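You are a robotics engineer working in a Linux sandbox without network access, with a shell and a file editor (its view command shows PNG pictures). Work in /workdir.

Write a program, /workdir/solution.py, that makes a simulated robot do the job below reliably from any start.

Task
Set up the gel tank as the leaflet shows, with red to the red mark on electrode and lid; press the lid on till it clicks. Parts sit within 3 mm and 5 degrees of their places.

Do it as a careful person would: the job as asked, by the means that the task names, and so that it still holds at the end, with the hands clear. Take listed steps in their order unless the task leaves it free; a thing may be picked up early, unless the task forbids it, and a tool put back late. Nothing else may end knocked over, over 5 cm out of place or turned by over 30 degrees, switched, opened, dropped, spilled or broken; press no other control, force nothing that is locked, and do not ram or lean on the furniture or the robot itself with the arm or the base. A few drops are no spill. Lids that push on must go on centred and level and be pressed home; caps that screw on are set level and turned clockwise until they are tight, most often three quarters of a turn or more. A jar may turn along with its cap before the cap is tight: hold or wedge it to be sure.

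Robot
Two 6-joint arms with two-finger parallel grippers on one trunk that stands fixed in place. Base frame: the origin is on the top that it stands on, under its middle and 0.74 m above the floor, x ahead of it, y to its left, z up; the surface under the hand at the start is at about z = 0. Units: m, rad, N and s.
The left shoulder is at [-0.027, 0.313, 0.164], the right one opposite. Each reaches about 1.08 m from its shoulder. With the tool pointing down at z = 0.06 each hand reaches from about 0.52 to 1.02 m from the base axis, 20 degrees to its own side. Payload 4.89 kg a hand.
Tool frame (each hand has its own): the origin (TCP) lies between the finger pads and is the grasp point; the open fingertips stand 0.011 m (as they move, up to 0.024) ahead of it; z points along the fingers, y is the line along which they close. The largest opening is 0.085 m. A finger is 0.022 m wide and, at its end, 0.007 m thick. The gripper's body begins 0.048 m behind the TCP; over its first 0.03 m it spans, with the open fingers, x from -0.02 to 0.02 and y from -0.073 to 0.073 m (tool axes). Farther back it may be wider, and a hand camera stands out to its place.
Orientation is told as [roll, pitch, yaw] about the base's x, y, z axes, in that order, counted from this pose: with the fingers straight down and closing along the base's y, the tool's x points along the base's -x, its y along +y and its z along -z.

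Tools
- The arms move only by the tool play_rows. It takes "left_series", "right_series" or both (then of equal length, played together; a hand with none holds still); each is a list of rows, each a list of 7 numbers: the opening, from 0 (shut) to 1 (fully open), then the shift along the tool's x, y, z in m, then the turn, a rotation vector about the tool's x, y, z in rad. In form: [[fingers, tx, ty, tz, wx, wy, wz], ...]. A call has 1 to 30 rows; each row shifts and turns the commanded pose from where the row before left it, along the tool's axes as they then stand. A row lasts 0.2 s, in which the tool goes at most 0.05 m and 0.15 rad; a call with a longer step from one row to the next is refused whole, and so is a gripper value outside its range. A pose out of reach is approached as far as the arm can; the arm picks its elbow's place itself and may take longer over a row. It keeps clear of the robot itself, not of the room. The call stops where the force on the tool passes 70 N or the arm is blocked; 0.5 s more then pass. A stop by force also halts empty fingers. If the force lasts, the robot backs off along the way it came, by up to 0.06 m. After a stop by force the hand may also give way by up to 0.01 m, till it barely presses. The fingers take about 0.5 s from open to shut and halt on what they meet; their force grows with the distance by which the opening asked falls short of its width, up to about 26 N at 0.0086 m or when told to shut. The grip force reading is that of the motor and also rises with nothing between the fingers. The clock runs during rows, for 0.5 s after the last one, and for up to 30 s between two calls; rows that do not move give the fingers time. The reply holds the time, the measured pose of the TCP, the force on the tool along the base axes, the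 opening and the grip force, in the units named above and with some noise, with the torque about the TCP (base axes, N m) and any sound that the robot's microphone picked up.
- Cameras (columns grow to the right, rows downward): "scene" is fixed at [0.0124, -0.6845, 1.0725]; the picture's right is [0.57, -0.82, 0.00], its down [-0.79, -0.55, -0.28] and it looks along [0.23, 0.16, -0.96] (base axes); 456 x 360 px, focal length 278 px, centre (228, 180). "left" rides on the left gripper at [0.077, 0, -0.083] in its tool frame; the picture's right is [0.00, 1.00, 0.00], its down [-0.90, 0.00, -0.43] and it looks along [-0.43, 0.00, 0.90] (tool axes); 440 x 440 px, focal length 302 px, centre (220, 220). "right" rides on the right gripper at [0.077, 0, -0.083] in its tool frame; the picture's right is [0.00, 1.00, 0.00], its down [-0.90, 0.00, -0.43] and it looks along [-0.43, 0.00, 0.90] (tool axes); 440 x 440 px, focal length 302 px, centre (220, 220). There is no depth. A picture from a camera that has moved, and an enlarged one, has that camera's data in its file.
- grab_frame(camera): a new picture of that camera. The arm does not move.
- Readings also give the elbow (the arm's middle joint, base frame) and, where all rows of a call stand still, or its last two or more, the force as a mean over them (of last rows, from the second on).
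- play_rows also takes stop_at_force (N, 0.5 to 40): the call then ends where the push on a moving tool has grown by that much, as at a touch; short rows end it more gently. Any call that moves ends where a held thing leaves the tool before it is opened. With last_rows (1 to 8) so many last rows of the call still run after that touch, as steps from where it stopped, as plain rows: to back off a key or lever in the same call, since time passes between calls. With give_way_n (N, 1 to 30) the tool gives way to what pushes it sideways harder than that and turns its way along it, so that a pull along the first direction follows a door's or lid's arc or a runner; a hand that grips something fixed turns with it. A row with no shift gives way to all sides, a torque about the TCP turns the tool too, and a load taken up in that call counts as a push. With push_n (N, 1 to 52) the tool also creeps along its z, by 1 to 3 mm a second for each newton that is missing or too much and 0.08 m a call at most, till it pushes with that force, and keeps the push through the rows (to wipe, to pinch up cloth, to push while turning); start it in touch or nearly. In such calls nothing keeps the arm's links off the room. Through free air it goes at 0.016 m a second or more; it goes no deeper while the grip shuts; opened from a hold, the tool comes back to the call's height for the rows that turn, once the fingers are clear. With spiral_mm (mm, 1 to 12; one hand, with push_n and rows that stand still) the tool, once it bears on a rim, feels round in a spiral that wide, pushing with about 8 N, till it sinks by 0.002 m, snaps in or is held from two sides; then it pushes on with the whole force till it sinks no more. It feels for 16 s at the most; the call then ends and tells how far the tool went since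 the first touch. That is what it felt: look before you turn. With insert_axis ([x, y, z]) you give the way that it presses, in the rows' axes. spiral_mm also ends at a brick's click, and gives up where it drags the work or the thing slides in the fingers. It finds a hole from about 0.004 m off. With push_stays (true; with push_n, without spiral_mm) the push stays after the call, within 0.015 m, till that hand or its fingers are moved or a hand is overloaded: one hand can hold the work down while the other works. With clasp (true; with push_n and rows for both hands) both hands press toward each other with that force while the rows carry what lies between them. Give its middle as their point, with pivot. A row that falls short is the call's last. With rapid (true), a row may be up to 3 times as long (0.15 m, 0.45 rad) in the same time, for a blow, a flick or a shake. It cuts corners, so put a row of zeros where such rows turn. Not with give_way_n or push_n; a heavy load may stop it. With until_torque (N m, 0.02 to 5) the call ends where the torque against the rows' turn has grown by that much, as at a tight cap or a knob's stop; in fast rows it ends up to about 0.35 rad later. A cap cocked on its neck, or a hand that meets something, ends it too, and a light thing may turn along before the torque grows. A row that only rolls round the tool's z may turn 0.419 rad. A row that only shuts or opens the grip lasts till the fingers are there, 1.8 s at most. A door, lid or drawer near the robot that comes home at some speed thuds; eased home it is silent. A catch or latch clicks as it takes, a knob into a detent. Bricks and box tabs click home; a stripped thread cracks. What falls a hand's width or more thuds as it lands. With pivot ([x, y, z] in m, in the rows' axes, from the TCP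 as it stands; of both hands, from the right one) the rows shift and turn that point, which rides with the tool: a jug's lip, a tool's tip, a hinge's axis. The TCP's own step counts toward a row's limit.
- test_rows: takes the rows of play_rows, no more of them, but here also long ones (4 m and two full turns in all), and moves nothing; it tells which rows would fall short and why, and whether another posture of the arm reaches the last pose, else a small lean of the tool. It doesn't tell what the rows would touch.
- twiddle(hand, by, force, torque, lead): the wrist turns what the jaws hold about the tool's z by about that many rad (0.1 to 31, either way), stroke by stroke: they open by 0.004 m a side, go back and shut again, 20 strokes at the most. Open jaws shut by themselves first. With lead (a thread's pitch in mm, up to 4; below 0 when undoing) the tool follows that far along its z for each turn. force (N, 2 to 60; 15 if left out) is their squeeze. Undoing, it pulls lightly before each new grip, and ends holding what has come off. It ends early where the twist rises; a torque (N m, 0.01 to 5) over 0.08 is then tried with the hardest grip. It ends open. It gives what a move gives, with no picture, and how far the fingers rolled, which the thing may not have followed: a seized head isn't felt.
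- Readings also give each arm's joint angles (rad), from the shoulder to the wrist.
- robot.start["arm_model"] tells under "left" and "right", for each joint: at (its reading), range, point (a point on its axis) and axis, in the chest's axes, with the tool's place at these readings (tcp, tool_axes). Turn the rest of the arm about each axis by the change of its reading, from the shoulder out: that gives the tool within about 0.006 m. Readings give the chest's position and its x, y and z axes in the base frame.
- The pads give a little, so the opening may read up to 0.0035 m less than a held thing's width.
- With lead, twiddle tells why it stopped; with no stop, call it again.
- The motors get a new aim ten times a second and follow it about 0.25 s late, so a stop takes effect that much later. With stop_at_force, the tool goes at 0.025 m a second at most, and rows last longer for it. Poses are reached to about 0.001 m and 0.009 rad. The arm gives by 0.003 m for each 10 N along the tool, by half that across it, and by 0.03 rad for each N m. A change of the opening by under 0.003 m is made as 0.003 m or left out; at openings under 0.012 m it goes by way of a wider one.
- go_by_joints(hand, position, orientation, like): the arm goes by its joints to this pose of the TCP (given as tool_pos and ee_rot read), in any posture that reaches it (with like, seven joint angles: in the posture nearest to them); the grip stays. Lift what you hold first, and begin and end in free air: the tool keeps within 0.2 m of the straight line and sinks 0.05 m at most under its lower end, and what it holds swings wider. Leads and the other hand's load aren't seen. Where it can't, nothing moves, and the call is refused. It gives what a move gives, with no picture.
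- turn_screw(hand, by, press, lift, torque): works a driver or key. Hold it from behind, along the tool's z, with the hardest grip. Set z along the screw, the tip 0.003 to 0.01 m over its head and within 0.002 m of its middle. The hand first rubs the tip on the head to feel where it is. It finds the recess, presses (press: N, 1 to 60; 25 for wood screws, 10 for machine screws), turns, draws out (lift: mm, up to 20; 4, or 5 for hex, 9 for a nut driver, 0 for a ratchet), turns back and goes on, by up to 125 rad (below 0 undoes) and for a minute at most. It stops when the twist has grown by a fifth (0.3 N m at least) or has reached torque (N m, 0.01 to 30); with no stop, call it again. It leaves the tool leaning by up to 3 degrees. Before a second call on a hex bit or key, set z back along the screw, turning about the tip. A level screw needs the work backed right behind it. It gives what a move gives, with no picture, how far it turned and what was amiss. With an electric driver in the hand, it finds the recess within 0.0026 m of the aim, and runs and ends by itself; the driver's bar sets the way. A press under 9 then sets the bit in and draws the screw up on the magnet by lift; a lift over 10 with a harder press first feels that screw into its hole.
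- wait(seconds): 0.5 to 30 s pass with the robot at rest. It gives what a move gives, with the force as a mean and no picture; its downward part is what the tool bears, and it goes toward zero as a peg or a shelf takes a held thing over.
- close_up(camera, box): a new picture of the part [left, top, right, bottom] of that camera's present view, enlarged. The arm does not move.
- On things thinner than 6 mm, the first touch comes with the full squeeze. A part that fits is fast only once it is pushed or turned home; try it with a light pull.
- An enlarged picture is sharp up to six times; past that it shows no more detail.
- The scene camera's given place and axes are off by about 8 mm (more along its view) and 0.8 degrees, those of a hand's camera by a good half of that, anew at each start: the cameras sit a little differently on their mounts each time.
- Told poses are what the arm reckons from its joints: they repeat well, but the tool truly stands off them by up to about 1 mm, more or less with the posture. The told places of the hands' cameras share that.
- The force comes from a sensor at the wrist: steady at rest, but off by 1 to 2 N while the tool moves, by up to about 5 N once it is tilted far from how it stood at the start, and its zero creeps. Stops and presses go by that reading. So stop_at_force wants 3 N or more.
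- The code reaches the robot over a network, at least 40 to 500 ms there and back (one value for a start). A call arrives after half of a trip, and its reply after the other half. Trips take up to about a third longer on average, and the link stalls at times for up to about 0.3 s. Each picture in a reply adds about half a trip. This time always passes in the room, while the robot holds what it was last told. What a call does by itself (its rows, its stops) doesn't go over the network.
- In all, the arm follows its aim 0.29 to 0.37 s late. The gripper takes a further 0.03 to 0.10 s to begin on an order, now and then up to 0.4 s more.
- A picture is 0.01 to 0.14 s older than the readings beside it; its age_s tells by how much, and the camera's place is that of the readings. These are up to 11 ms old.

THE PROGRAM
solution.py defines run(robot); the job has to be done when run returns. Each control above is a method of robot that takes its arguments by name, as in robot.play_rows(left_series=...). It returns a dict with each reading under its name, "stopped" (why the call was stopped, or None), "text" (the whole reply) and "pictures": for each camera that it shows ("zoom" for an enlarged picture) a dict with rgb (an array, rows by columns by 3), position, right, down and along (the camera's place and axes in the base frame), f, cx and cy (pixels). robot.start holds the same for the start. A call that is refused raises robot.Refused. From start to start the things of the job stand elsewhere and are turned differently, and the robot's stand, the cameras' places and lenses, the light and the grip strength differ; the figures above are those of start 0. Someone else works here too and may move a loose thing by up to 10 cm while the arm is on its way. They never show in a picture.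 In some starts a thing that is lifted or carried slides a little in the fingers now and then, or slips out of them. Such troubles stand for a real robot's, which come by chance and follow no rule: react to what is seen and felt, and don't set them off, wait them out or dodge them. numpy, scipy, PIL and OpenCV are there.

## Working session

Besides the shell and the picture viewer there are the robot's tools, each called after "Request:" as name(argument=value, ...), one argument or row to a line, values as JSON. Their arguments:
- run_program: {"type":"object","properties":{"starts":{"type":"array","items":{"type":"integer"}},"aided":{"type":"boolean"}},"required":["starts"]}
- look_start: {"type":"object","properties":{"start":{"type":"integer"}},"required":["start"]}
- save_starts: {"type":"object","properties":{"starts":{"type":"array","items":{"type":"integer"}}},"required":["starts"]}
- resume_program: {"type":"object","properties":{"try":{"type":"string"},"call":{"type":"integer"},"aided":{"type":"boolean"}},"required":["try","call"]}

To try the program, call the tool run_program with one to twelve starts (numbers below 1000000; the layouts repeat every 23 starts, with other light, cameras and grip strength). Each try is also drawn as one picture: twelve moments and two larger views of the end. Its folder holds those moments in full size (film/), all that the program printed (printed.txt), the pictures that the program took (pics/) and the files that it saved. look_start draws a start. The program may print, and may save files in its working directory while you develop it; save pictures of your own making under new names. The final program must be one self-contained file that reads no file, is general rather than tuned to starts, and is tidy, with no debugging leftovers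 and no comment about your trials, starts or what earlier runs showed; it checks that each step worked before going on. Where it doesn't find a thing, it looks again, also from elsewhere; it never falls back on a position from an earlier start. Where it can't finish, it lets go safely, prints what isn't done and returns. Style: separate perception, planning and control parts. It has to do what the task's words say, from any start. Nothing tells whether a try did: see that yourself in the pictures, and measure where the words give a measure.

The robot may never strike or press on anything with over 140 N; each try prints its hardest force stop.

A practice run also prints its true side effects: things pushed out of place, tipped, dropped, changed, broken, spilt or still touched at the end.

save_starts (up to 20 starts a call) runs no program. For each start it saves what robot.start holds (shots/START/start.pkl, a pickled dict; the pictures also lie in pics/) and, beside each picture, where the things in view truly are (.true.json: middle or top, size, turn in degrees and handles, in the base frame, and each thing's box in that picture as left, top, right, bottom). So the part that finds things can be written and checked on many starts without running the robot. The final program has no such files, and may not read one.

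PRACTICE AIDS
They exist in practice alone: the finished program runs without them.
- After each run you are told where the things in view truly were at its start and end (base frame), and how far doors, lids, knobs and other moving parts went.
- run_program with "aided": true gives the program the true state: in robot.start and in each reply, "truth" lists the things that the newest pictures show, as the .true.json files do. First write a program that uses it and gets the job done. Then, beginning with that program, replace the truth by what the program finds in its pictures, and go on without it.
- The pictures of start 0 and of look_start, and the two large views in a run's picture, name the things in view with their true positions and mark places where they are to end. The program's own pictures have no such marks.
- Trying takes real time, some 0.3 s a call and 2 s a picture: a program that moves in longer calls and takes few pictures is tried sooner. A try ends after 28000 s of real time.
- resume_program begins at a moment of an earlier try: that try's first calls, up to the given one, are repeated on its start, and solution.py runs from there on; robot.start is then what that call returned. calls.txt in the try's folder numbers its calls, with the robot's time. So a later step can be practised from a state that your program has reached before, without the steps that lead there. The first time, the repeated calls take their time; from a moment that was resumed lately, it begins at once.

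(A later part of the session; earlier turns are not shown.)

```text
  lifted 0.0048 [-0.1  0.3 -1.1] None
  inserted [-0.4 -0.1 -3.1] [ 0.2  0.8 -0.6] 0.0048 None
  truth [(array([-0.1, -3.2, -6. ]), 0)]
green comb tilt 0.0 lift 0.08 merit 0.052 t 193.2
  grip 0.0048 41.3 [0.2 0.4 0. ] None
  lifted 0.0048 [ 0.   0.3 -0.6] None
  inserted [ 0.2  0.  -3.1] [-0.1 -0.7 -0.4] 0.0048 None
  truth [(array([-0.7,  2.2, -6. ]), 0)]
lid tilt 0.0 lift 0.08 merit 0.051 t 216.1
  grip 0.0139 44.0 [0.  0.4 0.1] None
  lifted 0.0139 [ 0.4  0.4 -1.7] None
  inserted [-0.4 -0.2  1.5] [ 0.5 -0.5  2.1] 0.0139 stopped in row 12 (left hand): the force
  press [-0.3 -0.3  1.4] [-1.   0.1  8.7] 0.0139 None []
  press [-0.4 -0.4  1.1] [-2.2  0.  15.2] 0.0139 None []
  press [-0.7 -0.   0.5] [-4.1 -2.5 20.3] 0.0139 None [('heard', 'snap')]
  truth [(array([ 0.,  0., -0.]), 0)]

start 4: the program ran to its end; ended at 237 s after 186 calls; force stops 1, the hardest at 70 N; side effects: none; picture: runs/011_start4/film.png
truly, at the start (base frame, m): gel tank middle [0.619, 0.269, 0.024], turned 157.0 degrees; gel carrier middle [0.115, 0.157, 0.018], turned 126.0 degrees; black electrode plate middle [0.238, 0.153, 0.038], turned 45.0 degrees; red electrode plate middle [0.268, 0.183, 0.038], turned 45.0 degrees; casting gate middle [0.298, 0.213, 0.025], turned 45.0 degrees; casting gate middle [0.327, 0.243, 0.025], turned 45.0 degrees; green well comb middle [0.786, 0.546, 0.028], turned 45.0 degrees; yellow well comb middle [0.727, 0.486, 0.028], turned 45.0 degrees; purple well comb middle [0.757, 0.516, 0.028], turned 45.0 degrees; safety lid middle [0.629, 0.555, 0.032], turned 49.0 degrees; gel tank leaflet middle [0.414, 0.639, 0.133], turned 57.0 degrees
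truly, at the end (base frame, m): gel tank middle [0.619, 0.269, 0.024], turned 157.0 degrees; gel carrier middle [0.62, 0.269, 0.044], turned 157.0 degrees; black electrode plate middle [0.71, 0.23, 0.048], turned 157.0 degrees; red electrode plate middle [0.53, 0.308, 0.048], turned 157.0 degrees; casting gate middle [0.567, 0.292, 0.047], turned -23.0 degrees; casting gate middle [0.672, 0.246, 0.047], turned -23.0 degrees; green well comb middle [0.645, 0.258, 0.054], turned -23.0 degrees; yellow well comb middle [0.62, 0.27, 0.054], turned -23.0 degrees; purple well comb middle [0.594, 0.281, 0.054], turned -23.0 degrees; safety lid middle [0.619, 0.269, 0.072], turned 157.0 degrees; gel tank leaflet middle [0.414, 0.639, 0.133], turned 57.0 degrees
'yellow comb']
red electrode tilt 0.0 lift 0.08 merit 0.051 t 34.4
  grip 0.0081 22.0 [-0.1  0.1  0.6] None
  lifted 0.0081 [-0.2  0.1 -0.6] None
  inserted [-0.6 -0.5  0.5] [-0.7 -0.5  0.3] 0.0081 stopped in row 11 (left hand): the force
  truth [(array([-0.8, -1.1,  0.5]), 0)]
black electrode tilt 0.0 lift 0.08 merit 0.052 t 58.8
  grip 0.0081 21.9 [0.  0.2 0.8] None
  lifted 0.0081 [ 0.   0.1 -0.3] None
  inserted [-0.4  0.1  0. ] [-2.7 -0.2  6.6] 0.0081 None
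  truth [(array([-1. ,  0.3,  0.5]), 0)]
carrier tilt 0.0 lift 0.08 merit 0.031 t 82.9
  grip 0.056 22.1 [-0.5  0.4  1.5] None
  lifted 0.056 [-0.1  0.4 -0.8] None
  inserted [-0.4 -0.3  1.4] [0.3 0.1 0.9] 0.056 stopped in row 8 (left hand): the force 
  truth [(array([ 0.,  0., -0.]), 0)]
first gate tilt 0.0 lift 0.08 merit 0.051 t 105.2
  grip 0.006 20.3 [-0.1  0.   0.6] None
  lifted 0.006 [-0.3  0.   0.2] None
  inserted [0.3 0.7 0.2] [ 0.2 -0.1  1. ] 0.006 stopped in row 8 (left hand): the force 
  truth [(array([0.4, 0.9, 0. ]), 0)]
second gate tilt 0.0 lift 0.08 merit 0.051 t 126.2
  grip 0.006 20.2 [-0.3  0.   1.2] None
  lifted 0.006 [0. 0. 0.] None
  inserted [0.2 0.5 0.1] [-2.3 -0.4  9.3] 0.006 None
  truth [(array([ 0.5, -0.5,  0. ]), 0)]
purple comb tilt 0.0 lift 0.08 merit 0.052 t 147.0
  grip 0.0048 19.6 [-0.3  0.3  0.8] None
  lifted 0.0048 [-0.3 -0.1 -0.2] None
SLIDE purple comb [-0.1 -0.2 -6.5] 1 0.0048
  inserted [0.2 0.6 6.6] [-0.4 -0.5  0.9] 0.0048 stopped in row 10 (left hand): the force
  truth [(array([0.3, 1.3, 0. ]), 0)]
yellow comb tilt 0.0 lift 0.08 merit 0.052 t 168.8
  grip 0.0048 19.8 [0.  0.6 0.6] None
  lifted 0.0048 [-0.4  0.   0. ] None
  inserted [ 0.2  0.3 -0.2] [-0.1  0.3  0.8] 0.0048 stopped in row 10 (left hand): the force
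  truth [(array([0.5, 1.3, 0. ]), 0)]
green comb tilt 0.0 lift 0.08 merit 0.052 t 190.3
  grip 0.0048 19.7 [-0.4  0.1  1.3] None
  lifted 0.0048 [-0.3  0.2  0.2] None
  inserted [0.4 0.2 0.4] [-2.5  0.2  8.1] 0.0048 None
  truth [(array([0.2, 0. , 0. ]), 0)]
lid tilt 0.0 lift 0.08 merit 0.051 t 211.1
  grip 0.014 22.4 [-0.5  0.2  0.3] None
  lifted 0.014 [-0.6  0.5 -1.4] None
  inserted [-0.1 -0.5  0.5] [ 0.2 -0.3  1.3] 0.014 stopped in row 12 (left hand): the force
  press [-0.4 -0.4  0.4] [-1.2 -0.2  7.7] 0.014 None []
  press [-0.5 -0.5  0.4] [-2.8  0.1 12.9] 0.014 None []
  press [-0.4 -0.6  0.3] [-4.8  0.4 19.5] 0.014 None []
  press [ 0.1 -0.2 -0.8] [-8.6  1.  26. ] 0.014 None [('heard', 'snap')]
  truth [(array([ 0.,  0., -0.]), 0)]

start 5: the program ran to its end; ended at 242 s after 185 calls; force stops 0; side effects: none; picture: runs/011_start5/film.png
truly, at the start (base frame, m): gel tank middle [0.798, 0.369, 0.024], turned 100.0 degrees; gel carrier middle [0.3, 0.443, 0.018], turned 12.0 degrees; black electrode plate middle [0.38, 0.295, 0.038], turned 45.0 degrees; red electrode plate middle [0.409, 0.325, 0.038], turned 45.0 degrees; casting gate middle [0.439, 0.354, 0.025], turned 45.0 degrees; casting gate middle [0.469, 0.384, 0.025], turned 45.0 degrees; green well comb middle [0.928, 0.687, 0.028], turned 45.0 degrees; yellow well comb middle [0.868, 0.628, 0.028], turned 45.0 degrees; purple well comb middle [0.898, 0.658, 0.028], turned 45.0 degrees; safety lid middle [0.904, 0.819, 0.032], turned -140.0 degrees; gel tank leaflet middle [0.505, 0.673, 0.133], turned 50.0 degrees
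truly, at the end (base frame, m): gel tank middle [0.798, 0.369, 0.024], turned 100.0 degrees; gel carrier middle [0.799, 0.369, 0.044], turned -80.0 degrees; black electrode plate middle [0.815, 0.273, 0.048], turned 100.0 degrees; casting gate middle [0.788, 0.426, 0.047], turned 100.0 degrees; casting gate middle [0.808, 0.313, 0.047], turned 100.0 degrees; green well comb middle [0.803, 0.342, 0.054], turned 100.0 degrees; yellow well comb middle [0.799, 0.369, 0.054], turned 100.0 degrees; purple well comb middle [0.794, 0.397, 0.054], turned 100.0 degrees; safety lid middle [0.798, 0.369, 0.072], turned 100.0 degrees; gel tank leaflet middle [0.505, 0.673, 0.133], turned 50.0 degrees
3] 0.1s
lookout 24.076284686686428 [0.41 0.11 0.43] 0.3s
['black electrode', 'carrier', 'comb rack', 'first gate', 'green comb', 'leaflet', 'lid', 'plate rack', 'purple comb', 'red electrode', 'second gate', 'tank', 'yellow comb']
red electrode tilt 0.0 lift 0.08 merit 0.052 t 39.2
  grip 0.0079 36.6 [-0.4  0.2  0.7] None
  lifted 0.0079 [ 0.2 -0.1 -1.1] None
  inserted [ 0.3 -0.3 -0.3] [-0.3  0.6  4.7] 0.0079 None
  truth [(array([ 0.3, -1.1,  0.5]), 0)]
black electrode tilt 0.0 lift 0.08 merit 0.052 t 61.7
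  grip 0.0079 37.2 [-0.3  0.2  0.6] None
  lifted 0.0079 [ 0.2 -0.1 -0.6] None
  inserted [ 0.1 -0.4  0. ] [-1.2  0.5  5. ] 0.0079 None
  truth [(array([ 0.5, -0.1,  0.5]), 0)]
  go 19 plan 0.1s [0.0025 0.0026] None
carrier tilt 8.0 lift 0.08 merit 0.042 t 85.6
  go 1 plan 0.0s [0.002  0.0026] None
  grip 0.0559 36.3 [-0.5  0.5 -0.4] None
  lifted 0.0559 [-0.6  0.4 -1.4] None
  inserted [ 0.3  0.3 -1.8] [0.3 2.  3. ] 0.0559 None
  truth [(array([-0.,  0., -0.]), 0)]
first gate tilt 0.0 lift 0.08 merit 0.051 t 109.9
  grip 0.006 35.3 [0.2 0.2 0.6] None
  lifted 0.006 [ 0.2 -0.3 -0.4] None
  inserted [-0.2  0.2 -0.6] [-0.4 -0.1  5.5] 0.006 None
  truth [(array([ 0.6, -0. ,  0. ]), 1)]
second gate tilt 8.0 lift 0.08 merit 0.049 t 131.5
  grip 0.006 35.7 [-0.2 -0.1  0.1] None
  lifted 0.006 [-0.4 -0.2 -0.4] None
  inserted [ 0.3 -0.1 -1.1] [-0.9  0.2  4.8] 0.006 None
  truth [(array([ 0.4, -0.1,  0. ]), 0)]
purple comb tilt 0.0 lift 0.08 merit 0.052 t 152.6
  grip 0.0048 33.6 [ 0.  -0.1  0.2] None
  lifted 0.0048 [ 0.   0.  -0.1] None
  inserted [-0.2 -0.7 -0. ] [-1.8 -0.1  7.2] 0.0048 None
  truth [(array([ 0.3, -0.9,  0. ]), 0)]
yellow comb tilt 0.0 lift 0.08 merit 0.052 t 173.8
  grip 0.0048 33.9 [-0.1  0.   0.4] None
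  lifted 0.0048 [ 0.  -0.3 -0.6] None
  inserted [0.1 0.2 0.3] [-1.6  0.   6.9] 0.0048 None
  truth [(array([-0.2, -1. ,  0. ]), 0)]
green comb tilt 16.0 lift 0.08 merit 0.044 t 194.7
  grip 0.0048 34.8 [ 0.7 -0.6 -0.1] None
  lifted 0.0048 [ 0.8 -0.5 -1. ] None
  inserted [ 0.1 -0.1  0.1] [-0.2 -0.3  5.8] 0.0048 None
  truth [(array([ 0.5, -0.2,  0. ]), 0)]
  go 15 plan 0.0s [0.0044 0.0079] None
lid tilt 16.0 lift 0.08 merit 0.045 t 217.1
  grip 0.0139 36.7 [ 0.9 -0.9  1.8] None
  lifted 0.0139 [ 0.7 -0.7 -1.2] None
  inserted [-0.3 -0.7  1.9] [-0.8  0.5  8. ] 0.0139 None
  press [-0.4 -0.9  1.7] [ 0.4  0.8 14.7] 0.0139 None []
  press [-0.1 -0.8  0.9] [-3.8  1.8 19.1] 0.0139 None [('heard', 'snap')]
  truth [(array([ 0.,  0., -0.]), 0)]

start 7: the program ran to its end; ended at 290 s after 190 calls; force stops 0; side effects: none; picture: runs/011_start7/film.png
truly, at the start (base frame, m): gel tank middle [0.284, -0.581, 0.024], turned 25.0 degrees; gel carrier middle [0.223, -0.136, 0.018], turned 75.0 degrees; black electrode plate middle [0.34, -0.177, 0.038], turned -90.0 degrees; red electrode plate middle [0.34, -0.219, 0.038], turned -90.0 degrees; casting gate middle [0.34, -0.261, 0.025], turned -90.0 degrees; casting gate middle [0.34, -0.303, 0.025], turned -90.0 degrees; green well comb middle [0.23, -0.842, 0.028], turned -90.0 degrees; yellow well comb middle [0.23, -0.758, 0.028], turned -90.0 degrees; purple well comb middle [0.23, -0.8, 0.028], turned -90.0 degrees; safety lid middle [0.38, -0.913, 0.032], turned 133.0 degrees; scrap dish middle [0.29, 0.1, 0.013], turned -90.0 degrees; crusted electrode middle [0.42, 0.2, 0.023], turned -90.0 degrees; clamp nut middle [0.27, 0.312, 0.12], turned -90.0 degrees
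truly, at the end (base frame, m): gel tank middle [0.284, -0.581, 0.024], turned 25.0 degrees; gel carrier middle [0.285, -0.582, 0.044], turned 25.0 degrees; black electrode plate middle [0.195, -0.623, 0.048], turned -155.0 degrees; red electrode plate middle [0.373, -0.54, 0.048], turned -155.0 degrees; casting gate middle [0.337, -0.557, 0.047], turned -155.0 degrees; casting gate middle [0.233, -0.605, 0.047], turned -155.0 degrees; green well comb middle [0.259, -0.594, 0.054], turned -155.0 degrees; yellow well comb middle [0.285, -0.582, 0.054], turned -155.0 degrees; purple well comb middle [0.311, -0.57, 0.054], turned -155.0 degrees; safety lid middle [0.284, -0.581, 0.072], turned 25.0 degrees; gel tank leaflet middle [0.59, -0.476, 0.133], turned -83.0 degrees
  lifted 0.0081 [ 0.5 -0.3 -0.7] None
  inserted [ 0.6 -0.7  1.1] [0.1 0.4 0.8] 0.0081 stopped in row 11 (right hand): the forc
  truth [(array([-0. , -0.5,  0.5]), 0)]
  go 21 plan 0.1s [0.0021 0.0022] None
carrier tilt 0.0 lift 0.08 merit 0.047 t 99.6
  grip 0.056 25.8 [-0.2 -0.5  0.8] None
  lifted 0.056 [ 0.  -0.2 -1.3] None
  inserted [ 0.  -0.2  1.6] [-0.5  0.1  2.1] 0.056 stopped in row 8 (right hand): the force
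  truth [(array([ 0.,  0., -0.]), 0)]
first gate tilt 0.0 lift 0.08 merit 0.051 t 126.0
  grip 0.0061 24.4 [0.3 0.2 0.6] None
  lifted 0.0061 [ 0.   0.1 -0.5] None
SLIDE first gate [-0.2  0.3 -4.6] 0 0.0061
  inserted [-0.3 -0.4  5. ] [0.  0.  1.2] 0.0061 stopped in row 8 (right hand): the force
  truth [(array([0. , 0.2, 0. ]), 0)]
second gate tilt 8.0 lift 0.08 merit 0.047 t 150.9
  grip 0.0061 25.2 [ 0.8 -0.3  0.4] None
  lifted 0.0061 [-0.1  0.4 -0.8] None
  inserted [-0.   0.2  0.5] [0.3 0.2 0.9] 0.0061 stopped in row 8 (right hand): the force
  truth [(array([-0. , -0.2,  0. ]), 0)]
purple comb tilt 0.0 lift 0.08 merit 0.05 t 175.9
  grip 0.0049 23.3 [-0.5 -0.6  0.8] None
  lifted 0.0049 [ 0.  -0.2  0.3] None
  inserted [-0.2  0.8  0.2] [0. 1. 1.] 0.0049 stopped in row 10 (right hand): the forc
  truth [(array([-0.2,  1. ,  0. ]), 0)]
yellow comb tilt 0.0 lift 0.08 merit 0.048 t 201.9
  grip 0.0049 23.6 [-0.1 -0.5  0.8] None
  lifted 0.0049 [-0.6 -0.7 -0.1] None
  inserted [0.2 0.8 0.5] [-0.4  0.   1.2] 0.0049 stopped in row 10 (right hand): the forc
  truth [(array([0.4, 0.9, 0. ]), 0)]
green comb tilt 8.0 lift 0.08 merit 0.035 t 226.7
  grip 0.0049 24.1 [ 0.4 -0.1  0.8] None
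  lifted 0.0049 [ 0.1  0.  -0.4] None
  inserted [ 0.1  0.9 -0.2] [0.4 0.  0.9] 0.0049 stopped in row 10 (right hand): the forc
  truth [(array([0.2, 1.2, 0. ]), 0)]
lid tilt 0.0 lift 0.08 merit 0.035 t 251.9
  grip 0.0139 25.5 [-0.5 -1.2  0.6] None
  lifted 0.0139 [-0.1 -0.3 -1.8] None
  inserted [-0.8 -0.   0.6] [-1.2  0.3 -3.2] 0.0139 stopped in row 12 (right hand): the forc
  press [-0.7 -0.5  0.6] [-2.1  3.6  7.2] 0.0139 None []
  press [-0.8 -0.6  0.6] [-3.2  5.  14.9] 0.0139 None []
  press [-0.8 -0.6  0.6] [-4.5  7.  23.4] 0.0139 None []
  press [-0.7 -0.6  0.6] [-6.1  9.2 31.9] 0.0139 None []
  press [-1.1 -0.6 -2. ] [-6.2  9.7 34.4] 0.0139 None []
  press [-1.1 -0.6 -2.1] [-7.1 11.1 40.3] 0.0139 None []
  press [-1.1 -0.7 -2.1] [-8.6 13.2 48.4] 0.0139 None []
  press [-1.1 -0.8 -2.2] [-9.6 14.9 56.8] 0.0139 None []
  truth [(array([ 0.,  0., -0.]), 0)]

start 8: the program ran to its end; ended at 253 s after 186 calls; force stops 0; side effects: none; picture: runs/011_start8/film.png
truly, at the start (base frame, m): gel tank middle [0.607, 0.321, 0.024], turned -20.0 degrees; gel carrier middle [0.427, 0.149, 0.018], turned 172.0 degrees; black electrode plate middle [0.238, 0.153, 0.038], turned 45.0 degrees; red electrode plate middle [0.268, 0.183, 0.038], turned 45.0 degrees; casting gate middle [0.298, 0.213, 0.025], turned 45.0 degrees; casting gate middle [0.327, 0.243, 0.025], turned 45.0 degrees; green well comb middle [0.786, 0.546, 0.028], turned 45.0 degrees; yellow well comb middle [0.727, 0.486, 0.028], turned 45.0 degrees; purple well comb middle [0.757, 0.516, 0.028], turned 45.0 degrees; safety lid middle [0.679, 0.609, 0.032], turned -135.0 degrees; gel tank leaflet middle [0.373, 0.635, 0.133], turned 44.0 degrees
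truly, at the end (base frame, m): gel tank middle [0.607, 0.321, 0.024], turned -20.0 degrees; gel carrier middle [0.608, 0.321, 0.044], turned 160.0 degrees; black electrode plate middle [0.515, 0.355, 0.048], turned 160.0 degrees; red electrode plate middle [0.7, 0.287, 0.048], turned -20.0 degrees; casting gate middle [0.661, 0.302, 0.047], turned -20.0 degrees; casting gate middle [0.553, 0.34, 0.047], turned -20.0 degrees; green well comb middle [0.581, 0.33, 0.054], turned -20.0 degrees; yellow well comb middle [0.608, 0.322, 0.054], turned -20.0 degrees; purple well comb middle [0.634, 0.312, 0.054], turned -20.0 degrees; safety lid middle [0.607, 0.321, 0.072], turned -20.0 degrees; gel tank leaflet middle [0.373, 0.635, 0.133], turned 44.0 degrees
08176952370338 [0.55 0.04 0.43] 0.1s
['black electrode', 'carrier', 'comb rack', 'first gate', 'green comb', 'leaflet', 'lid', 'plate rack', 'purple comb', 'red electrode', 'second gate', 'tank', 'yellow comb']
red electrode tilt 0.0 lift 0.08 merit 0.051 t 42.0
  grip 0.008 30.3 [0.2 0.6 1. ] None
  lifted 0.008 [ 0.3  0.6 -0.1] None
  inserted [ 0.3 -0.3  0.2] [-2.5  0.5  8.9] 0.008 None
  truth [(array([ 1. , -0.1,  0.5]), 0)]
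black electrode tilt 0.0 lift 0.08 merit 0.052 t 66.2
  grip 0.008 30.4 [0.4 0.3 0. ] None
  lifted 0.008 [ 0.4  0.  -0.5] None
  inserted [ 0.  -0.2 -0.1] [0.4 1.  7.5] 0.008 None
  truth [(array([ 0.1, -0.5,  0.5]), 0)]
carrier tilt 0.0 lift 0.08 merit 0.052 t 91.2
  grip 0.0561 30.8 [0.3 1.  2.6] None
  lifted 0.0561 [ 0.5  0.9 -0.4] None
  inserted [-0.  -0.   0.7] [-0.2  0.5  1.3] 0.0561 stopped in row 8 (left hand): the force 
  truth [(array([-0.,  0., -0.]), 0)]
first gate tilt 0.0 lift 0.08 merit 0.051 t 113.7
  grip 0.0061 29.5 [0.  0.7 0.1] None
  lifted 0.0061 [ 0.3  0.6 -0.7] None
  inserted [ 0.2  0.2 -0.4] [-2.5 -0.6  8.3] 0.0061 None
  truth [(array([-0.1,  0.6,  0. ]), 0)]
second gate tilt 0.0 lift 0.08 merit 0.051 t 135.5
  grip 0.0061 29.8 [ 0.3  0.7 -0.1] None
  lifted 0.0061 [ 0.6  0.6 -0.4] None
  inserted [ 0.3  0.3 -0.7] [-0.4  0.4  1. ] 0.0061 stopped in row 8 (left hand): the force 
  truth [(array([ 0.1, -0.6,  0. ]), 0)]
purple comb tilt 0.0 lift 0.08 merit 0.052 t 157.2
  grip 0.0048 28.2 [-0.5 -0.4  0.1] None
  lifted 0.0048 [0.4 0.6 0.2] None
  inserted [0.1 0.3 0.2] [-2.1  0.4  8.1] 0.0048 None
  truth [(array([0.4, 0.8, 0. ]), 0)]
yellow comb tilt 0.0 lift 0.08 merit 0.052 t 179.6
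  grip 0.0048 28.2 [-0.6  1.   0.6] None
  lifted 0.0048 [-0.6  0.4 -0.6] None
  inserted [ 0.2  0.2 -0. ] [-2.1 -0.2  8.3] 0.0048 None
  truth [(array([0.6, 1.3, 0. ]), 0)]
green comb tilt 0.0 lift 0.08 merit 0.052 t 201.8
  grip 0.0048 28.1 [0.  0.9 0.9] None
  lifted 0.0048 [-0.2  1.3 -0.5] None
  inserted [ 0.4 -0.7 -0.1] [-1.5 -0.2  7. ] 0.0048 None
  truth [(array([ 0.5, -0.4,  0. ]), 0)]
lid tilt 0.0 lift 0.08 merit 0.051 t 226.1
  grip 0.0141 30.7 [-0.6  0.   0.4] None
  lifted 0.0141 [-0.1  1.2 -1.7] None
  inserted [0.6 0.3 1.3] [ 0.8 -0.1  2.4] 0.0141 stopped in row 12 (left hand): the force
  press [-0.   0.5  1.1] [-0.1 -0.8  8.3] 0.0141 None []
  press [0.6 0.7 1. ] [-0.8 -0.6 13.1] 0.0141 None []
  press [-0.1  0.6 -0.1] [-5.1 -0.3 19.2] 0.0141 None [('heard', 'snap')]
  truth [(array([ 0.,  0., -0.]), 0)]

start 9: the program ran to its end; ended at 260 s after 187 calls; force stops 0; side effects: none; picture: runs/011_start9/film.png
truly, at the start (base frame, m): gel tank middle [0.491, 0.306, 0.024], turned 162.0 degrees; gel carrier middle [0.101, 0.177, 0.018], turned -85.0 degrees; black electrode plate middle [0.238, 0.153, 0.038], turned 45.0 degrees; red electrode plate middle [0.268, 0.183, 0.038], turned 45.0 degrees; casting gate middle [0.298, 0.213, 0.025], turned 45.0 degrees; casting gate middle [0.327, 0.242, 0.025], turned 45.0 degrees; green well comb middle [0.786, 0.546, 0.028], turned 45.0 degrees; yellow well comb middle [0.727, 0.486, 0.028], turned 45.0 degrees; purple well comb middle [0.757, 0.516, 0.028], turned 45.0 degrees; safety lid middle [0.643, 0.723, 0.032], turned -67.0 degrees; gel tank leaflet middle [0.336, 0.575, 0.133], turned 42.0 degrees; rotor leaflet middle [0.252, 0.992, 0.133], turned -135.0 degrees
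truly, at the end (base frame, m): gel tank middle [0.492, 0.306, 0.024], turned 162.0 degrees; gel carrier middle [0.492, 0.305, 0.044], turned -18.0 degrees; black electrode plate middle [0.585, 0.276, 0.048], turned 162.0 degrees; red electrode plate middle [0.27, 0.181, 0.038], turned 45.0 degrees; casting gate middle [0.437, 0.323, 0.047], turned -18.0 degrees; casting gate middle [0.546, 0.288, 0.047], turned -18.0 degrees; green well comb middle [0.519, 0.296, 0.054], turned -18.0 degrees; yellow well comb middle [0.492, 0.305, 0.054], turned -18.0 degrees; purple well comb middle [0.465, 0.314, 0.054], turned -18.0 degrees; safety lid middle [0.492, 0.306, 0.072], turned 162.0 degrees; gel tank leaflet middle [0.336, 0.575, 0.133], turned 42.0 degrees
 -1.1] None
  inserted [-0.7  0.7  0.4] [1.2 0.3 1.1] 0.0081 stopped in row 11 (left hand): the force
  truth [(array([ 0.3, -0.2,  0.5]), 0)]
carrier tilt 8.0 lift 0.08 merit 0.043 t 77.5
  grip 0.056 41.4 [0.2 0.2 1.2] None
  lifted 0.056 [-0.5  0.2 -1.5] None
  inserted [ 0.4 -0.3  1.4] [0.3 0.2 2.1] 0.056 stopped in row 8 (left hand): the force 
  truth [(array([ 0.3, -1. , -0. ]), 0)]
first gate tilt 0.0 lift 0.08 merit 0.051 t 103.7
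  grip 0.006 40.4 [ 0.2 -0.2  0.2] None
  lifted 0.006 [-0.3 -0.5 -1. ] None
  inserted [ 0.7 -0.1  0.7] [0.9 0.5 0.8] 0.006 stopped in row 8 (left hand): the force 
  truth [(array([-0.3, -0.8,  0. ]), 0)]
second gate tilt 8.0 lift 0.08 merit 0.047 t 126.3
  grip 0.006 40.0 [ 1.8  1.4 -0.2] None
  lifted 0.006 [ 0.4 -0.2 -1. ] None
  inserted [0.4 0.5 0.6] [-1.6 -1.2  7. ] 0.006 None
  truth [(array([-0.4, -0.4,  0. ]), 0)]
purple comb tilt 0.0 lift 0.08 merit 0.052 t 149.0
  grip 0.0048 39.3 [0.1 0.4 0.2] None
  lifted 0.0048 [ 0.1  0.4 -1.1] None
SLIDE purple comb [-0.  -0.6 -4.2] 0 0.0048
  inserted [0.  0.1 4. ] [ 0.4 -0.4  1.6] 0.0048 stopped in row 10 (left hand): the force
  truth [(array([-0.2, -0.7,  0. ]), 0)]
yellow comb tilt 0.0 lift 0.08 merit 0.052 t 171.7
  grip 0.0048 39.4 [-0.1  0.2  0.3] None
  lifted 0.0048 [-0.6 -0.3 -1. ] None
  inserted [ 0.4 -0.2 -0. ] [0.1 0.6 0.6] 0.0048 stopped in row 10 (left hand): the force
  truth [(array([0., 0., 0.]), 0)]
green comb tilt 0.0 lift 0.08 merit 0.052 t 194.9
  grip 0.0048 39.2 [ 0.9  0.1 -0.3] None
  lifted 0.0048 [-0.2  0.1 -1.9] None
  inserted [ 0.8 -0.   0.4] [ 0.1 -0.5  1. ] 0.0048 stopped in row 10 (left hand): the force
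  truth [(array([ 0.8, -1.2,  0. ]), 0)]
lid tilt 16.0 lift 0.08 merit 0.042 t 223.5
  grip 0.014 41.4 [-1.2 -0.4  0.8] None
  lifted 0.014 [ 0.   0.1 -2.3] None
SLIDE lid [-0.9  0.  -6.3] 1 0.014
  inserted [ 0.1 -0.1  6.2] [-4.7  0.1 -1.2] 0.014 stopped in row 12 (left hand): the force
  press [-0.1 -0.   6.2] [-7.   1.3  3.9] 0.014 None []
  press [-0.1 -0.   6.2] [-8.6  1.  11.4] 0.014 None []
  press [0.  0.  6.2] [-10.3   0.7  19. ] 0.014 None []
  press [-0.1  0.   6.2] [-12.2   0.6  26.5] 0.014 None []
  press [-0.2 -0.2  6.2] [-13.5   0.3  33.7] 0.014 None []
  press [-0.3 -0.2  6.2] [-15.5   0.1  41. ] 0.014 None []
  press [-0.6 -0.3  6. ] [-17.3   0.3  48.6] 0.014 None []
  press [-2.  -0.4  0.7] [-11.7  -0.5  41.6] 0.014 None []
  press [-2.2 -0.6  0.7] [-13.4  -0.1  49.2] 0.014 None []
  truth [(array([ 0.,  0., -0.]), 0)]

start 10: the program ran to its end; ended at 283 s after 187 calls; force stops 0; side effects: none; picture: runs/011_start10/film.png
truly, at the start (base frame, m): gel tank middle [0.297, -0.605, 0.025], turned -121.0 degrees; gel carrier middle [0.179, -0.224, 0.018], turned -169.0 degrees; black electrode plate middle [0.34, -0.177, 0.038], turned -90.0 degrees; red electrode plate middle [0.34, -0.219, 0.038], turned -90.0 degrees; casting gate middle [0.34, -0.261, 0.025], turned -90.0 degrees; casting gate middle [0.34, -0.303, 0.025], turned -90.0 degrees; green well comb middle [0.23, -0.842, 0.028], turned -90.0 degrees; yellow well comb middle [0.23, -0.758, 0.028], turned -90.0 degrees; purple well comb middle [0.23, -0.8, 0.028], turned -90.0 degrees; safety lid middle [0.476, -0.875, 0.032], turned 23.0 degrees; gel tank leaflet middle [0.589, -0.491, 0.133], turned -91.0 degrees; scrap dish middle [0.29, 0.1, 0.013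], turned -90.0 degrees; crusted electrode middle [0.42, 0.2, 0.023], turned -90.0 degrees; clamp nut middle [0.27, 0.312, 0.12], turned -90.0 degrees
truly, at the end (base frame, m): gel tank middle [0.297, -0.605, 0.025], turned -121.0 degrees; gel carrier middle [0.297, -0.605, 0.045], turned 59.0 degrees; black electrode plate middle [0.348, -0.521, 0.048], turned -121.0 degrees; red electrode plate middle [0.247, -0.689, 0.048], turned -121.0 degrees; casting gate middle [0.268, -0.654, 0.048], turned -121.0 degrees; casting gate middle [0.327, -0.556, 0.047], turned -121.0 degrees; green well comb middle [0.311, -0.581, 0.054], turned -121.0 degrees; yellow well comb middle [0.296, -0.605, 0.055], turned -121.0 degrees; purple well comb middle [0.282, -0.629, 0.055], turned -121.0 degrees; safety lid middle [0.297, -0.605, 0.073], turned -121.0 degrees; gel tank leaflet middle [0.589, -0.491, 0.133], turned -91.0 degrees; electrode cover middle [0.27, 0.4, 0.1], turned -90.0 degrees
2 -3.9] 0 0.0082
  inserted [ 0.3 -0.2  4.3] [0.6 0.3 0.8] 0.0082 stopped in row 11 (right hand): the forc
  truth [(array([-0.2,  0.4,  0.5]), 0)]
black electrode tilt 0.0 lift 0.08 merit 0.051 t 75.0
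  grip 0.0082 30.4 [-0.5 -0.3  0.3] None
  lifted 0.0082 [-0.2  0.3 -0.8] None
  inserted [-0.3  1.   0.5] [-0.8  1.3  7.3] 0.0082 None
  truth [(array([-0.3,  0.5,  0.5]), 0)]
carrier tilt 24.0 lift 0.08 merit 0.041 t 100.4
  grip 0.0562 31.0 [-1.5  0.   1. ] None
  lifted 0.0562 [-1.5  0.4 -0.6] None
SLIDE carrier [-0.7  0.2 -3.6] 1 0.0562
  inserted [ 0.6 -0.2  3.2] [0.2 0.1 2.1] 0.0562 stopped in row 8 (right hand): the force
  truth [(array([0., 0., 1.]), 0)]
first gate tilt 0.0 lift 0.08 merit 0.051 t 130.0
  grip 0.0059 29.3 [-0.6  0.2  0.8] None
  lifted 0.0059 [-0.4  0.1 -0.2] None
  inserted [-0.2  0.6  0.7] [-0.2  0.4  0.8] 0.0059 stopped in row 8 (right hand): the force
  truth [(array([-0.4,  0.4,  1. ]), 0)]
second gate tilt 0.0 lift 0.08 merit 0.049 t 155.2
  grip 0.0059 29.4 [-0.2  0.   0.7] None
  lifted 0.0059 [-0.7 -0.1 -0.5] None
  inserted [-0.2  1.   0. ] [-0.3  0.   0.9] 0.0059 stopped in row 8 (right hand): the force
  truth [(array([-0.2,  0.5,  0. ]), 0)]
purple comb tilt 0.0 lift 0.08 merit 0.052 t 178.6
  grip 0.0047 28.5 [-0.2  0.3  0.8] None
  lifted 0.0047 [-0.6  0.1 -0.6] None
SLIDE purple comb [ -0.2  -1.4 -10.5] 2 0.0047
  inserted [ 0.2  0.9 11.2] [ 0.2 -0.8  1.1] 0.0047 stopped in row 10 (right hand): the forc
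  truth [(array([ 0.3, -0.5,  1. ]), 0)]
yellow comb tilt 0.0 lift 0.08 merit 0.038 t 201.6
  grip 0.0047 28.3 [-0.9  0.1  0.6] None
  lifted 0.0047 [-0.7  0.5 -0.4] None
  inserted [0.3 0.5 0.8] [ 0.2 -0.6  1.3] 0.0047 stopped in row 10 (right hand): the forc
  truth [(array([-0.,  0.,  1.]), 0)]
green comb tilt 0.0 lift 0.08 merit 0.052 t 225.2
  grip 0.0047 28.5 [-0.2 -0.2  0.7] None
  lifted 0.0047 [-0.8  0.  -0.2] None
  inserted [0.1 0.5 0.9] [0.1 0.5 1.1] 0.0047 stopped in row 10 (right hand): the forc
  truth [(array([ 0.2, -0.4,  0. ]), 0)]
lid tilt 0.0 lift 0.08 merit 0.032 t 249.5
  grip 0.014 30.6 [-0.5 -0.2  0.2] None
  lifted 0.014 [-0.7 -0.4 -1.9] None
  inserted [0.2 0.5 1.3] [-0.1  1.2  2.4] 0.014 stopped in row 12 (right hand): the forc
  press [0.1 0.6 1.2] [-0.6  2.7  9.7] 0.014 None []
  press [0.2 0.7 1. ] [-1.6  4.4 17.8] 0.014 None []
  press [0.1 0.9 0.9] [-0.7  4.4 22.6] 0.014 None []
  press [0.  0.7 0.3] [-2.7 11.3 29.9] 0.014 None [('heard', 'snap')]
  truth [(array([-0.,  0.,  1.]), 0)]

start 11: the program ran to its end; ended at 272 s after 192 calls; force stops 0; side effects: em cover is still touched; picture: runs/011_start11/film.png
truly, at the start (base frame, m): gel tank middle [0.109, -0.658, 0.024], turned 178.0 degrees; gel carrier middle [0.35, -0.592, 0.018], turned 84.0 degrees; black electrode plate middle [0.29, -0.227, 0.038], turned -90.0 degrees; red electrode plate middle [0.29, -0.269, 0.038], turned -90.0 degrees; casting gate middle [0.29, -0.311, 0.025], turned -90.0 degrees; casting gate middle [0.29, -0.353, 0.025], turned -90.0 degrees; green well comb middle [0.18, -0.892, 0.028], turned -90.0 degrees; yellow well comb middle [0.18, -0.808, 0.028], turned -90.0 degrees; purple well comb middle [0.18, -0.85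, 0.028], turned -90.0 degrees; safety lid middle [0.301, -0.849, 0.032], turned -92.0 degrees; crusted electrode middle [0.37, 0.15, 0.023], turned -90.0 degrees; scrap dish middle [0.24, 0.05, 0.013], turned -90.0 degrees; gel tank leaflet middle [0.498, -0.565, 0.133], turned -90.0 degrees
truly, at the end (base frame, m): gel tank middle [0.109, -0.658, 0.024], turned 178.0 degrees; gel carrier middle [0.109, -0.658, 0.044], turned -2.0 degrees; black electrode plate middle [0.207, -0.662, 0.048], turned 178.0 degrees; red electrode plate middle [0.011, -0.655, 0.048], turned 178.0 degrees; casting gate middle [0.052, -0.656, 0.047], turned 178.0 degrees; casting gate middle [0.166, -0.66, 0.047], turned 178.0 degrees; green well comb middle [0.136, -0.658, 0.054], turned 178.0 degrees; yellow well comb middle [0.108, -0.657, 0.054], turned 178.0 degrees; purple well comb middle [0.08, -0.656, 0.054], turned 178.0 degrees; safety lid middle [0.349, -0.783, 0.032], turned -90.0 degrees; gel tank leaflet middle [0.498, -0.565, 0.133], turned -90.0 degrees
  inserted [-0.  -0.  -0.2] [0.1 1.5 7.1] 0.008 None
  truth [(array([-0.1,  0.6,  0.5]), 0)]
carrier tilt 0.0 lift 0.08 merit 0.026 t 92.1
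  grip 0.056 19.8 [-0.9  0.3  4.2] None
  lifted 0.056 [-0.2 -0.1 -0.7] None
  inserted [-0.4 -0.2  0.7] [0.1 0.  0.7] 0.056 stopped in row 8 (right hand): the force
  truth [(array([ 0., -1., -0.]), 0)]
first gate tilt 16.0 lift 0.08 merit 0.044 t 119.3
  grip 0.006 19.2 [-0.9 -0.2  0.9] None
  lifted 0.006 [-1.1  0.2 -0.5] None
SLIDE first gate [ 0.5 -0.2 -2.6] 1 0.006
  inserted [-0.3 -0.   2.3] [-0.5 -0.1  0.1] 0.006 stopped in row 8 (right hand): the force
  truth [(array([-0.3, -0. ,  0. ]), 0)]
second gate tilt 16.0 lift 0.08 merit 0.045 t 143.7
  grip 0.006 18.7 [-0.9 -0.3  0.6] None
  lifted 0.006 [-0.7  0.1 -0.1] None
  inserted [-0.3 -0.3  0.5] [-0.6 -0.3  0.5] 0.006 stopped in row 8 (right hand): the force
  truth [(array([ 0.3, -1. ,  0. ]), 0)]
purple comb tilt 8.0 lift 0.08 merit 0.046 t 167.7
  grip 0.0048 17.9 [-0.5 -0.2  0.8] None
  lifted 0.0048 [ 0.  -0.1  0. ] None
SLIDE purple comb [-0.2  1.4 -5.2] 0 0.0048
  inserted [0.5 0.2 5.1] [ 0.1 -0.5  0.8] 0.0048 stopped in row 10 (right hand): the forc
  truth [(array([-0.,  1.,  0.]), 0)]
yellow comb tilt 8.0 lift 0.08 merit 0.047 t 192.8
  grip 0.0048 17.9 [-0.1  1.   0.4] None
  lifted 0.0048 [-0.3  0.   0. ] None
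  inserted [ 0.3  0.1 -0.2] [0.5 1.1 0.3] 0.0048 stopped in row 10 (right hand): the forc
  truth [(array([-0.,  1.,  0.]), 0)]
green comb tilt 8.0 lift 0.08 merit 0.048 t 216.0
  grip 0.0048 17.4 [-0.2  2.5  1. ] None
  lifted 0.0048 [-0.3 -0.3  0.1] None
  inserted [ 0.6  0.6 -0. ] [-0.3  0.5  0.7] 0.0048 stopped in row 10 (right hand): the forc
  truth [(array([-0.1,  1. ,  0. ]), 0)]
lid tilt 0.0 lift 0.08 merit 0.049 t 238.2
  grip 0.0 16.1 [ 0.2 -0.2  0.6] None
MOVED lid [ 0.301 -0.849  0.   ] [ 0.349 -0.783  0.   ] 2.0 0 244.0 gripped lid
  lifted 0.0 [ 0.5 -0.3 -0.2] None
  inserted [-0.1  0.6 -2.9] [-0.2  0.2  0.3] 0.0 None
  press [-0.3  0.5 -5.9] [-0.1  0.2  0.3] 0.0 None []
  press [-0.2  0.5 -8.6] [-0.4  0.3  0.3] 0.0 None []
  press [ -0.3   0.7 -12. ] [-0.2  0.1  0.7] 0.0 None []
  press [  0.3   0.6 -12.8] [-0.5  2.6  7.8] 0.0 None []
  press [  0.4   0.7 -12.8] [ 1.1  4.4 14.8] 0.0 None []
  press [  0.3   0.5 -12.9] [ 1.6  6.9 23.3] 0.0 None []
  press [  0.4   0.6 -13. ] [ 2.2  9.  31.8] 0.0 None []
  press [  0.6   0.7 -13.1] [ 1.1  8.7 39.4] 0.0 None []
  press [  0.6   0.8 -13.2] [ 1.9 10.9 47.8] 0.0 None []
  truth []

start 12: the program ran to its end; ended at 245 s after 176 calls; force stops 0; side effects: none; picture: runs/011_start12/film.png
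truly, at the start (base frame, m): gel tank middle [0.454, 0.195, 0.024], turned 142.0 degrees; gel carrier middle [0.322, 0.063, 0.018], turned -56.0 degrees; black electrode plate middle [0.168, 0.083, 0.038], turned 45.0 degrees; red electrode plate middle [0.197, 0.112, 0.038], turned 45.0 degrees; casting gate middle [0.227, 0.142, 0.025], turned 45.0 degrees; casting gate middle [0.257, 0.172, 0.025], turned 45.0 degrees; green well comb middle [0.716, 0.475, 0.028], turned 45.0 degrees; yellow well comb middle [0.656, 0.416, 0.028], turned 45.0 degrees; purple well comb middle [0.686, 0.445, 0.028], turned 45.0 degrees; safety lid middle [0.814, 0.516, 0.032], turned -49.0 degrees; gel tank leaflet middle [0.356, 0.554, 0.133], turned 29.0 degrees
truly, at the end (base frame, m): gel tank middle [0.454, 0.195, 0.024], turned 142.0 degrees; gel carrier middle [0.314, 0.059, 0.018], turned -52.0 degrees; black electrode plate middle [0.531, 0.135, 0.048], turned 142.0 degrees; red electrode plate middle [0.377, 0.256, 0.048], turned 142.0 degrees; casting gate middle [0.409, 0.23, 0.047], turned 142.0 degrees; casting gate middle [0.499, 0.16, 0.047], turned 142.0 degrees; green well comb middle [0.478, 0.18, 0.048], turned -38.0 degrees; yellow well comb middle [0.656, 0.416, 0.028], turned 45.0 degrees; purple well comb middle [0.439, 0.207, 0.029], turned -22.0 degrees; safety lid middle [0.454, 0.195, 0.072], turned 142.0 degrees; gel tank leaflet middle [0.356, 0.554, 0.133], turned 29.0 degrees
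t 0.0 lift 0.08 merit 0.052 t 91.3
  grip 0.056 44.2 [ 0.1 -0.2 -0.2] None
  lifted 0.0 [ 0.1  0.3 -1. ] stopped in row 6 (left hand): the held thing left the tool; the commanded pose is now the measured one
LOST carrier stopped in row 6 (left hand): the held thing left the tool;  None 99.8 [0.322 0.063 0.111] from [0.322 0.063 0.045]
[('gel carrier', [0.314, 0.059, 0.018], -52.0, 0), ('gel carrier', [0.314, 0.059, 0.018], -52.0, 0)]
first gate tilt 0.0 lift 0.08 merit 0.052 t 104.6
  grip 0.006 43.3 [ 0.   0.2 -0.1] None
  lifted 0.006 [ 0.3 -0.2 -1.2] None
SLIDE first gate [-0.5 -0.3 -2.8] 0 0.006
  inserted [-0.6 -0.1  2.9] [-0.4 -0.6  0.3] 0.006 stopped in row 8 (left hand): the force 
  truth [(array([-0.3,  0.1,  0. ]), 0)]
second gate tilt 0.0 lift 0.08 merit 0.05 t 129.7
  grip 0.006 43.3 [0.3 0.4 0. ] None
  lifted 0.006 [ 0.2  0.2 -1.3] None
  inserted [-0.  -0.4 -0.2] [ 0.1 -0.3  0.7] 0.006 stopped in row 8 (left hand): the force 
  truth [(array([ 0.3, -0.1,  0. ]), 0)]
purple comb tilt 0.0 lift 0.08 merit 0.052 t 153.8
  grip 0.0048 42.1 [1.  1.1 0.3] None
  lifted 0.0048 [ 0.4  0.3 -1. ] None
  inserted [-0.2  0.4 -2.9] [-0.4 -0.1  0.1] 0.0048 None
  truth [(array([  8.8,   0.2, -25. ]), 90)]
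yellow comb tilt 0.0 lift 0.08 merit 0.052 t 178.5
  grip 0.0048 41.8 [-0.1 -0.1  0.4] None
  lifted 0.0 [-0.3 -0.1 -0.9] stopped in row 5 (left hand): the held thing left the tool; the commanded pose is now the measured one
LOST yellow comb stopped in row 5 (left hand): the held thing left the tool;  None 185.8 [0.656 0.416 0.12 ] from [0.656 0.416 0.057]
[('yellow well comb', [0.656, 0.416, 0.028], 45.0, 0), ('purple well comb', [0.439, 0.207, 0.029], -25.0, 90), ('yellow well comb', [0.656, 0.416, 0.028], 45.0, 0), ('purple well comb', [0.439, 0.207, 0.029], -25.0, 90)]
green comb tilt 0.0 lift 0.08 merit 0.043 t 190.3
  grip 0.0048 42.0 [ 0.2 -0.2  0.1] None
  lifted 0.0048 [ 0.1  0.2 -0.6] None
  inserted [ 0.1  0.1 -3.6] [-0.4  0.2  0.1] 0.0048 None
  truth [(array([ 0.1,  3. , -6. ]), 0)]
lid tilt 0.0 lift 0.08 merit 0.046 t 214.9
  grip 0.014 44.5 [-0.2 -1.1  1.7] None
  lifted 0.014 [ 0.1  0.  -2.3] None
SLIDE lid [-0.5 -0.2 -3.4] 0 0.014
  inserted [ 0.7 -0.3  4.2] [ 0.3 -0.3  2.5] 0.014 stopped in row 12 (left hand): the force
  press [ 0.5 -0.3  4. ] [-0.7 -0.1  9.5] 0.014 None []
  press [ 0.2 -0.4  4.1] [-2.  -0.2 14.7] 0.014 None []
  press [0.4 0.  3.1] [-5.3  1.6 22.6] 0.014 None [('heard', 'snap')]
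  truth [(array([ 0.,  0., -0.]), 0)]

start 13: the program ran to its end; ended at 270 s after 182 calls; force stops 0; side effects: none; picture: runs/011_start13/film.png
truly, at the start (base frame, m): gel tank middle [0.252, -0.55, 0.024], turned 100.0 degrees; gel carrier middle [0.118, -0.254, 0.018], turned -179.0 degrees; black electrode plate middle [0.34, -0.177, 0.038], turned -90.0 degrees; red electrode plate middle [0.34, -0.219, 0.038], turned -90.0 degrees; casting gate middle [0.34, -0.261, 0.025], turned -90.0 degrees; casting gate middle [0.34, -0.303, 0.025], turned -90.0 degrees; green well comb middle [0.23, -0.842, 0.028], turned -90.0 degrees; yellow well comb middle [0.23, -0.758, 0.028], turned -90.0 degrees; purple well comb middle [0.23, -0.8, 0.028], turned -90.0 degrees; safety lid middle [0.375, -0.795, 0.032], turned 90.0 degrees; gel tank leaflet middle [0.581, -0.598, 0.133], turned -95.0 degrees; crusted electrode middle [0.42, 0.2, 0.023], turned -90.0 degrees; scrap dish middle [0.29, 0.1, 0.013], turned -90.0 degrees
truly, at the end (base frame, m): gel tank middle [0.252, -0.55, 0.024], turned 100.0 degrees; gel carrier middle [0.118, -0.254, 0.018], turned -179.0 degrees; black electrode plate middle [0.269, -0.647, 0.048], turned 100.0 degrees; red electrode plate middle [0.236, -0.454, 0.048], turned -80.0 degrees; casting gate middle [0.243, -0.494, 0.047], turned -80.0 degrees; casting gate middle [0.262, -0.606, 0.047], turned -80.0 degrees; green well comb middle [0.256, -0.578, 0.048], turned -80.0 degrees; yellow well comb middle [0.252, -0.55, 0.048], turned -80.0 degrees; purple well comb middle [0.231, -0.796, 0.035], turned -99.0 degrees; safety lid middle [0.252, -0.55, 0.072], turned 100.0 degrees; gel tank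 leaflet middle [0.581, -0.598, 0.133], turned -95.0 degrees; electrode cover middle [0.27, 0.4, 0.1], turned -90.0 degrees
lack electrode tilt 0.0 lift 0.08 merit 0.052 t 67.2
  grip 0.008 43.3 [ 0.  -1.   0.7] None
  lifted 0.008 [ 0.7 -0.4  0. ] None
  inserted [-0.2  0.2 30.6] [ 0.8  0.3 -0.7] 0.008 stopped in row 6 (right hand): the force
  truth [(array([-0.5,  0.1,  0.5]), 0)]
carrier tilt 16.0 lift 0.05 merit 0.014 t 105.7
  go 3 plan 0.0s [0.0096 0.0582] None
  grip 0.0 31.8 [-0.8 -0.9 -0.2] None
  lifted 0.0 [-0.6 -1.4  0.3] None
  inserted [ 0.3  0.2 -3.3] [ 1.   0.1 -0.3] 0.0 None
  truth []
first gate tilt 24.0 lift 0.08 merit 0.041 t 131.6
  grip 0.0061 41.2 [-1.3 -0.9  0.1] None
  lifted 0.0061 [-0.8 -0.8 -1.1] None
  inserted [0.3 0.4 0.7] [0.2 0.5 1. ] 0.0061 stopped in row 8 (right hand): the force
  truth [(array([0.6, 0.9, 0. ]), 0)]
second gate tilt 0.0 lift 0.08 merit 0.048 t 155.6
  grip 0.0061 41.0 [-0.1 -0.6  1.1] None
  lifted 0.0061 [ 0.1 -0.8 -0.3] None
SLIDE second gate [-0.2 -0.3 -4.3] 0 0.0061
  inserted [-0.   0.1  4.7] [ 0.3 -0.5  0.8] 0.0061 stopped in row 8 (right hand): the force
  truth [(array([-0.4,  0.1,  0. ]), 0)]
purple comb tilt 16.0 lift 0.08 merit 0.043 t 178.8
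  grip 0.0048 40.2 [-0.4 -0.4  0. ] None
  lifted 0.0 [-0.1 -1.  -0.3] stopped in row 6 (right hand): the held thing left the tool; the commanded pose is now the measured one
LOST purple comb stopped in row 6 (right hand): the held thing left the tool; None 187.8 [ 0.237 -0.8    0.138] from [ 0.237 -0.8    0.059]
[('purple well comb', [0.231, -0.796, 0.035], -99.0, 12), ('purple well comb', [0.231, -0.796, 0.035], -99.0, 12)]
yellow comb tilt 16.0 lift 0.08 merit 0.045 t 193.0
  grip 0.0048 40.3 [-0.8 -1.2 -0.2] None
  lifted 0.0048 [-0.7 -0.4 -0.4] None
  inserted [ 0.1  0.3 -2.9] [0.6 0.  0.2] 0.0048 None
  truth [(array([ 0., -0., -6.]), 0)]
green comb tilt 0.0 lift 0.08 merit 0.046 t 217.0
  grip 0.0048 40.2 [ 0.8 -0.6  0.6] None
  lifted 0.0048 [ 0.1 -0.7 -0.4] None
  inserted [ 0.4  0.2 -2.9] [ 0.8 -0.1  0. ] 0.0048 None
  truth [(array([ 0.3, -0.9, -6. ]), 1)]
lid tilt 0.0 lift 0.08 merit 0.025 t 241.9
  grip 0.0141 42.8 [ 0.  -1.   0.7] None
  lifted 0.0141 [-0.3 -1.  -0.9] None
  go 9 plan 0.1s [0.0052 0.014 ] None
SLIDE lid [-0.5  0.2 -5.7] 0 0.0141
  inserted [-0.9  0.2  7.4] [-7.8 18.8 -1. ] 0.0141 stopped in row 12 (right hand): the forc
  press [-1.   0.1  7.3] [-8.5 20.2  4.8] 0.0141 None []
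  press [-1.   0.1  7.2] [-9.4 22.  13. ] 0.0141 None []
  press [-0.4  0.1  6.1] [-11.3  25.6  21.7] 0.0141 None [('heard', 'snap')]
  truth [(array([ 0.,  0., -0.]), 0)]
```

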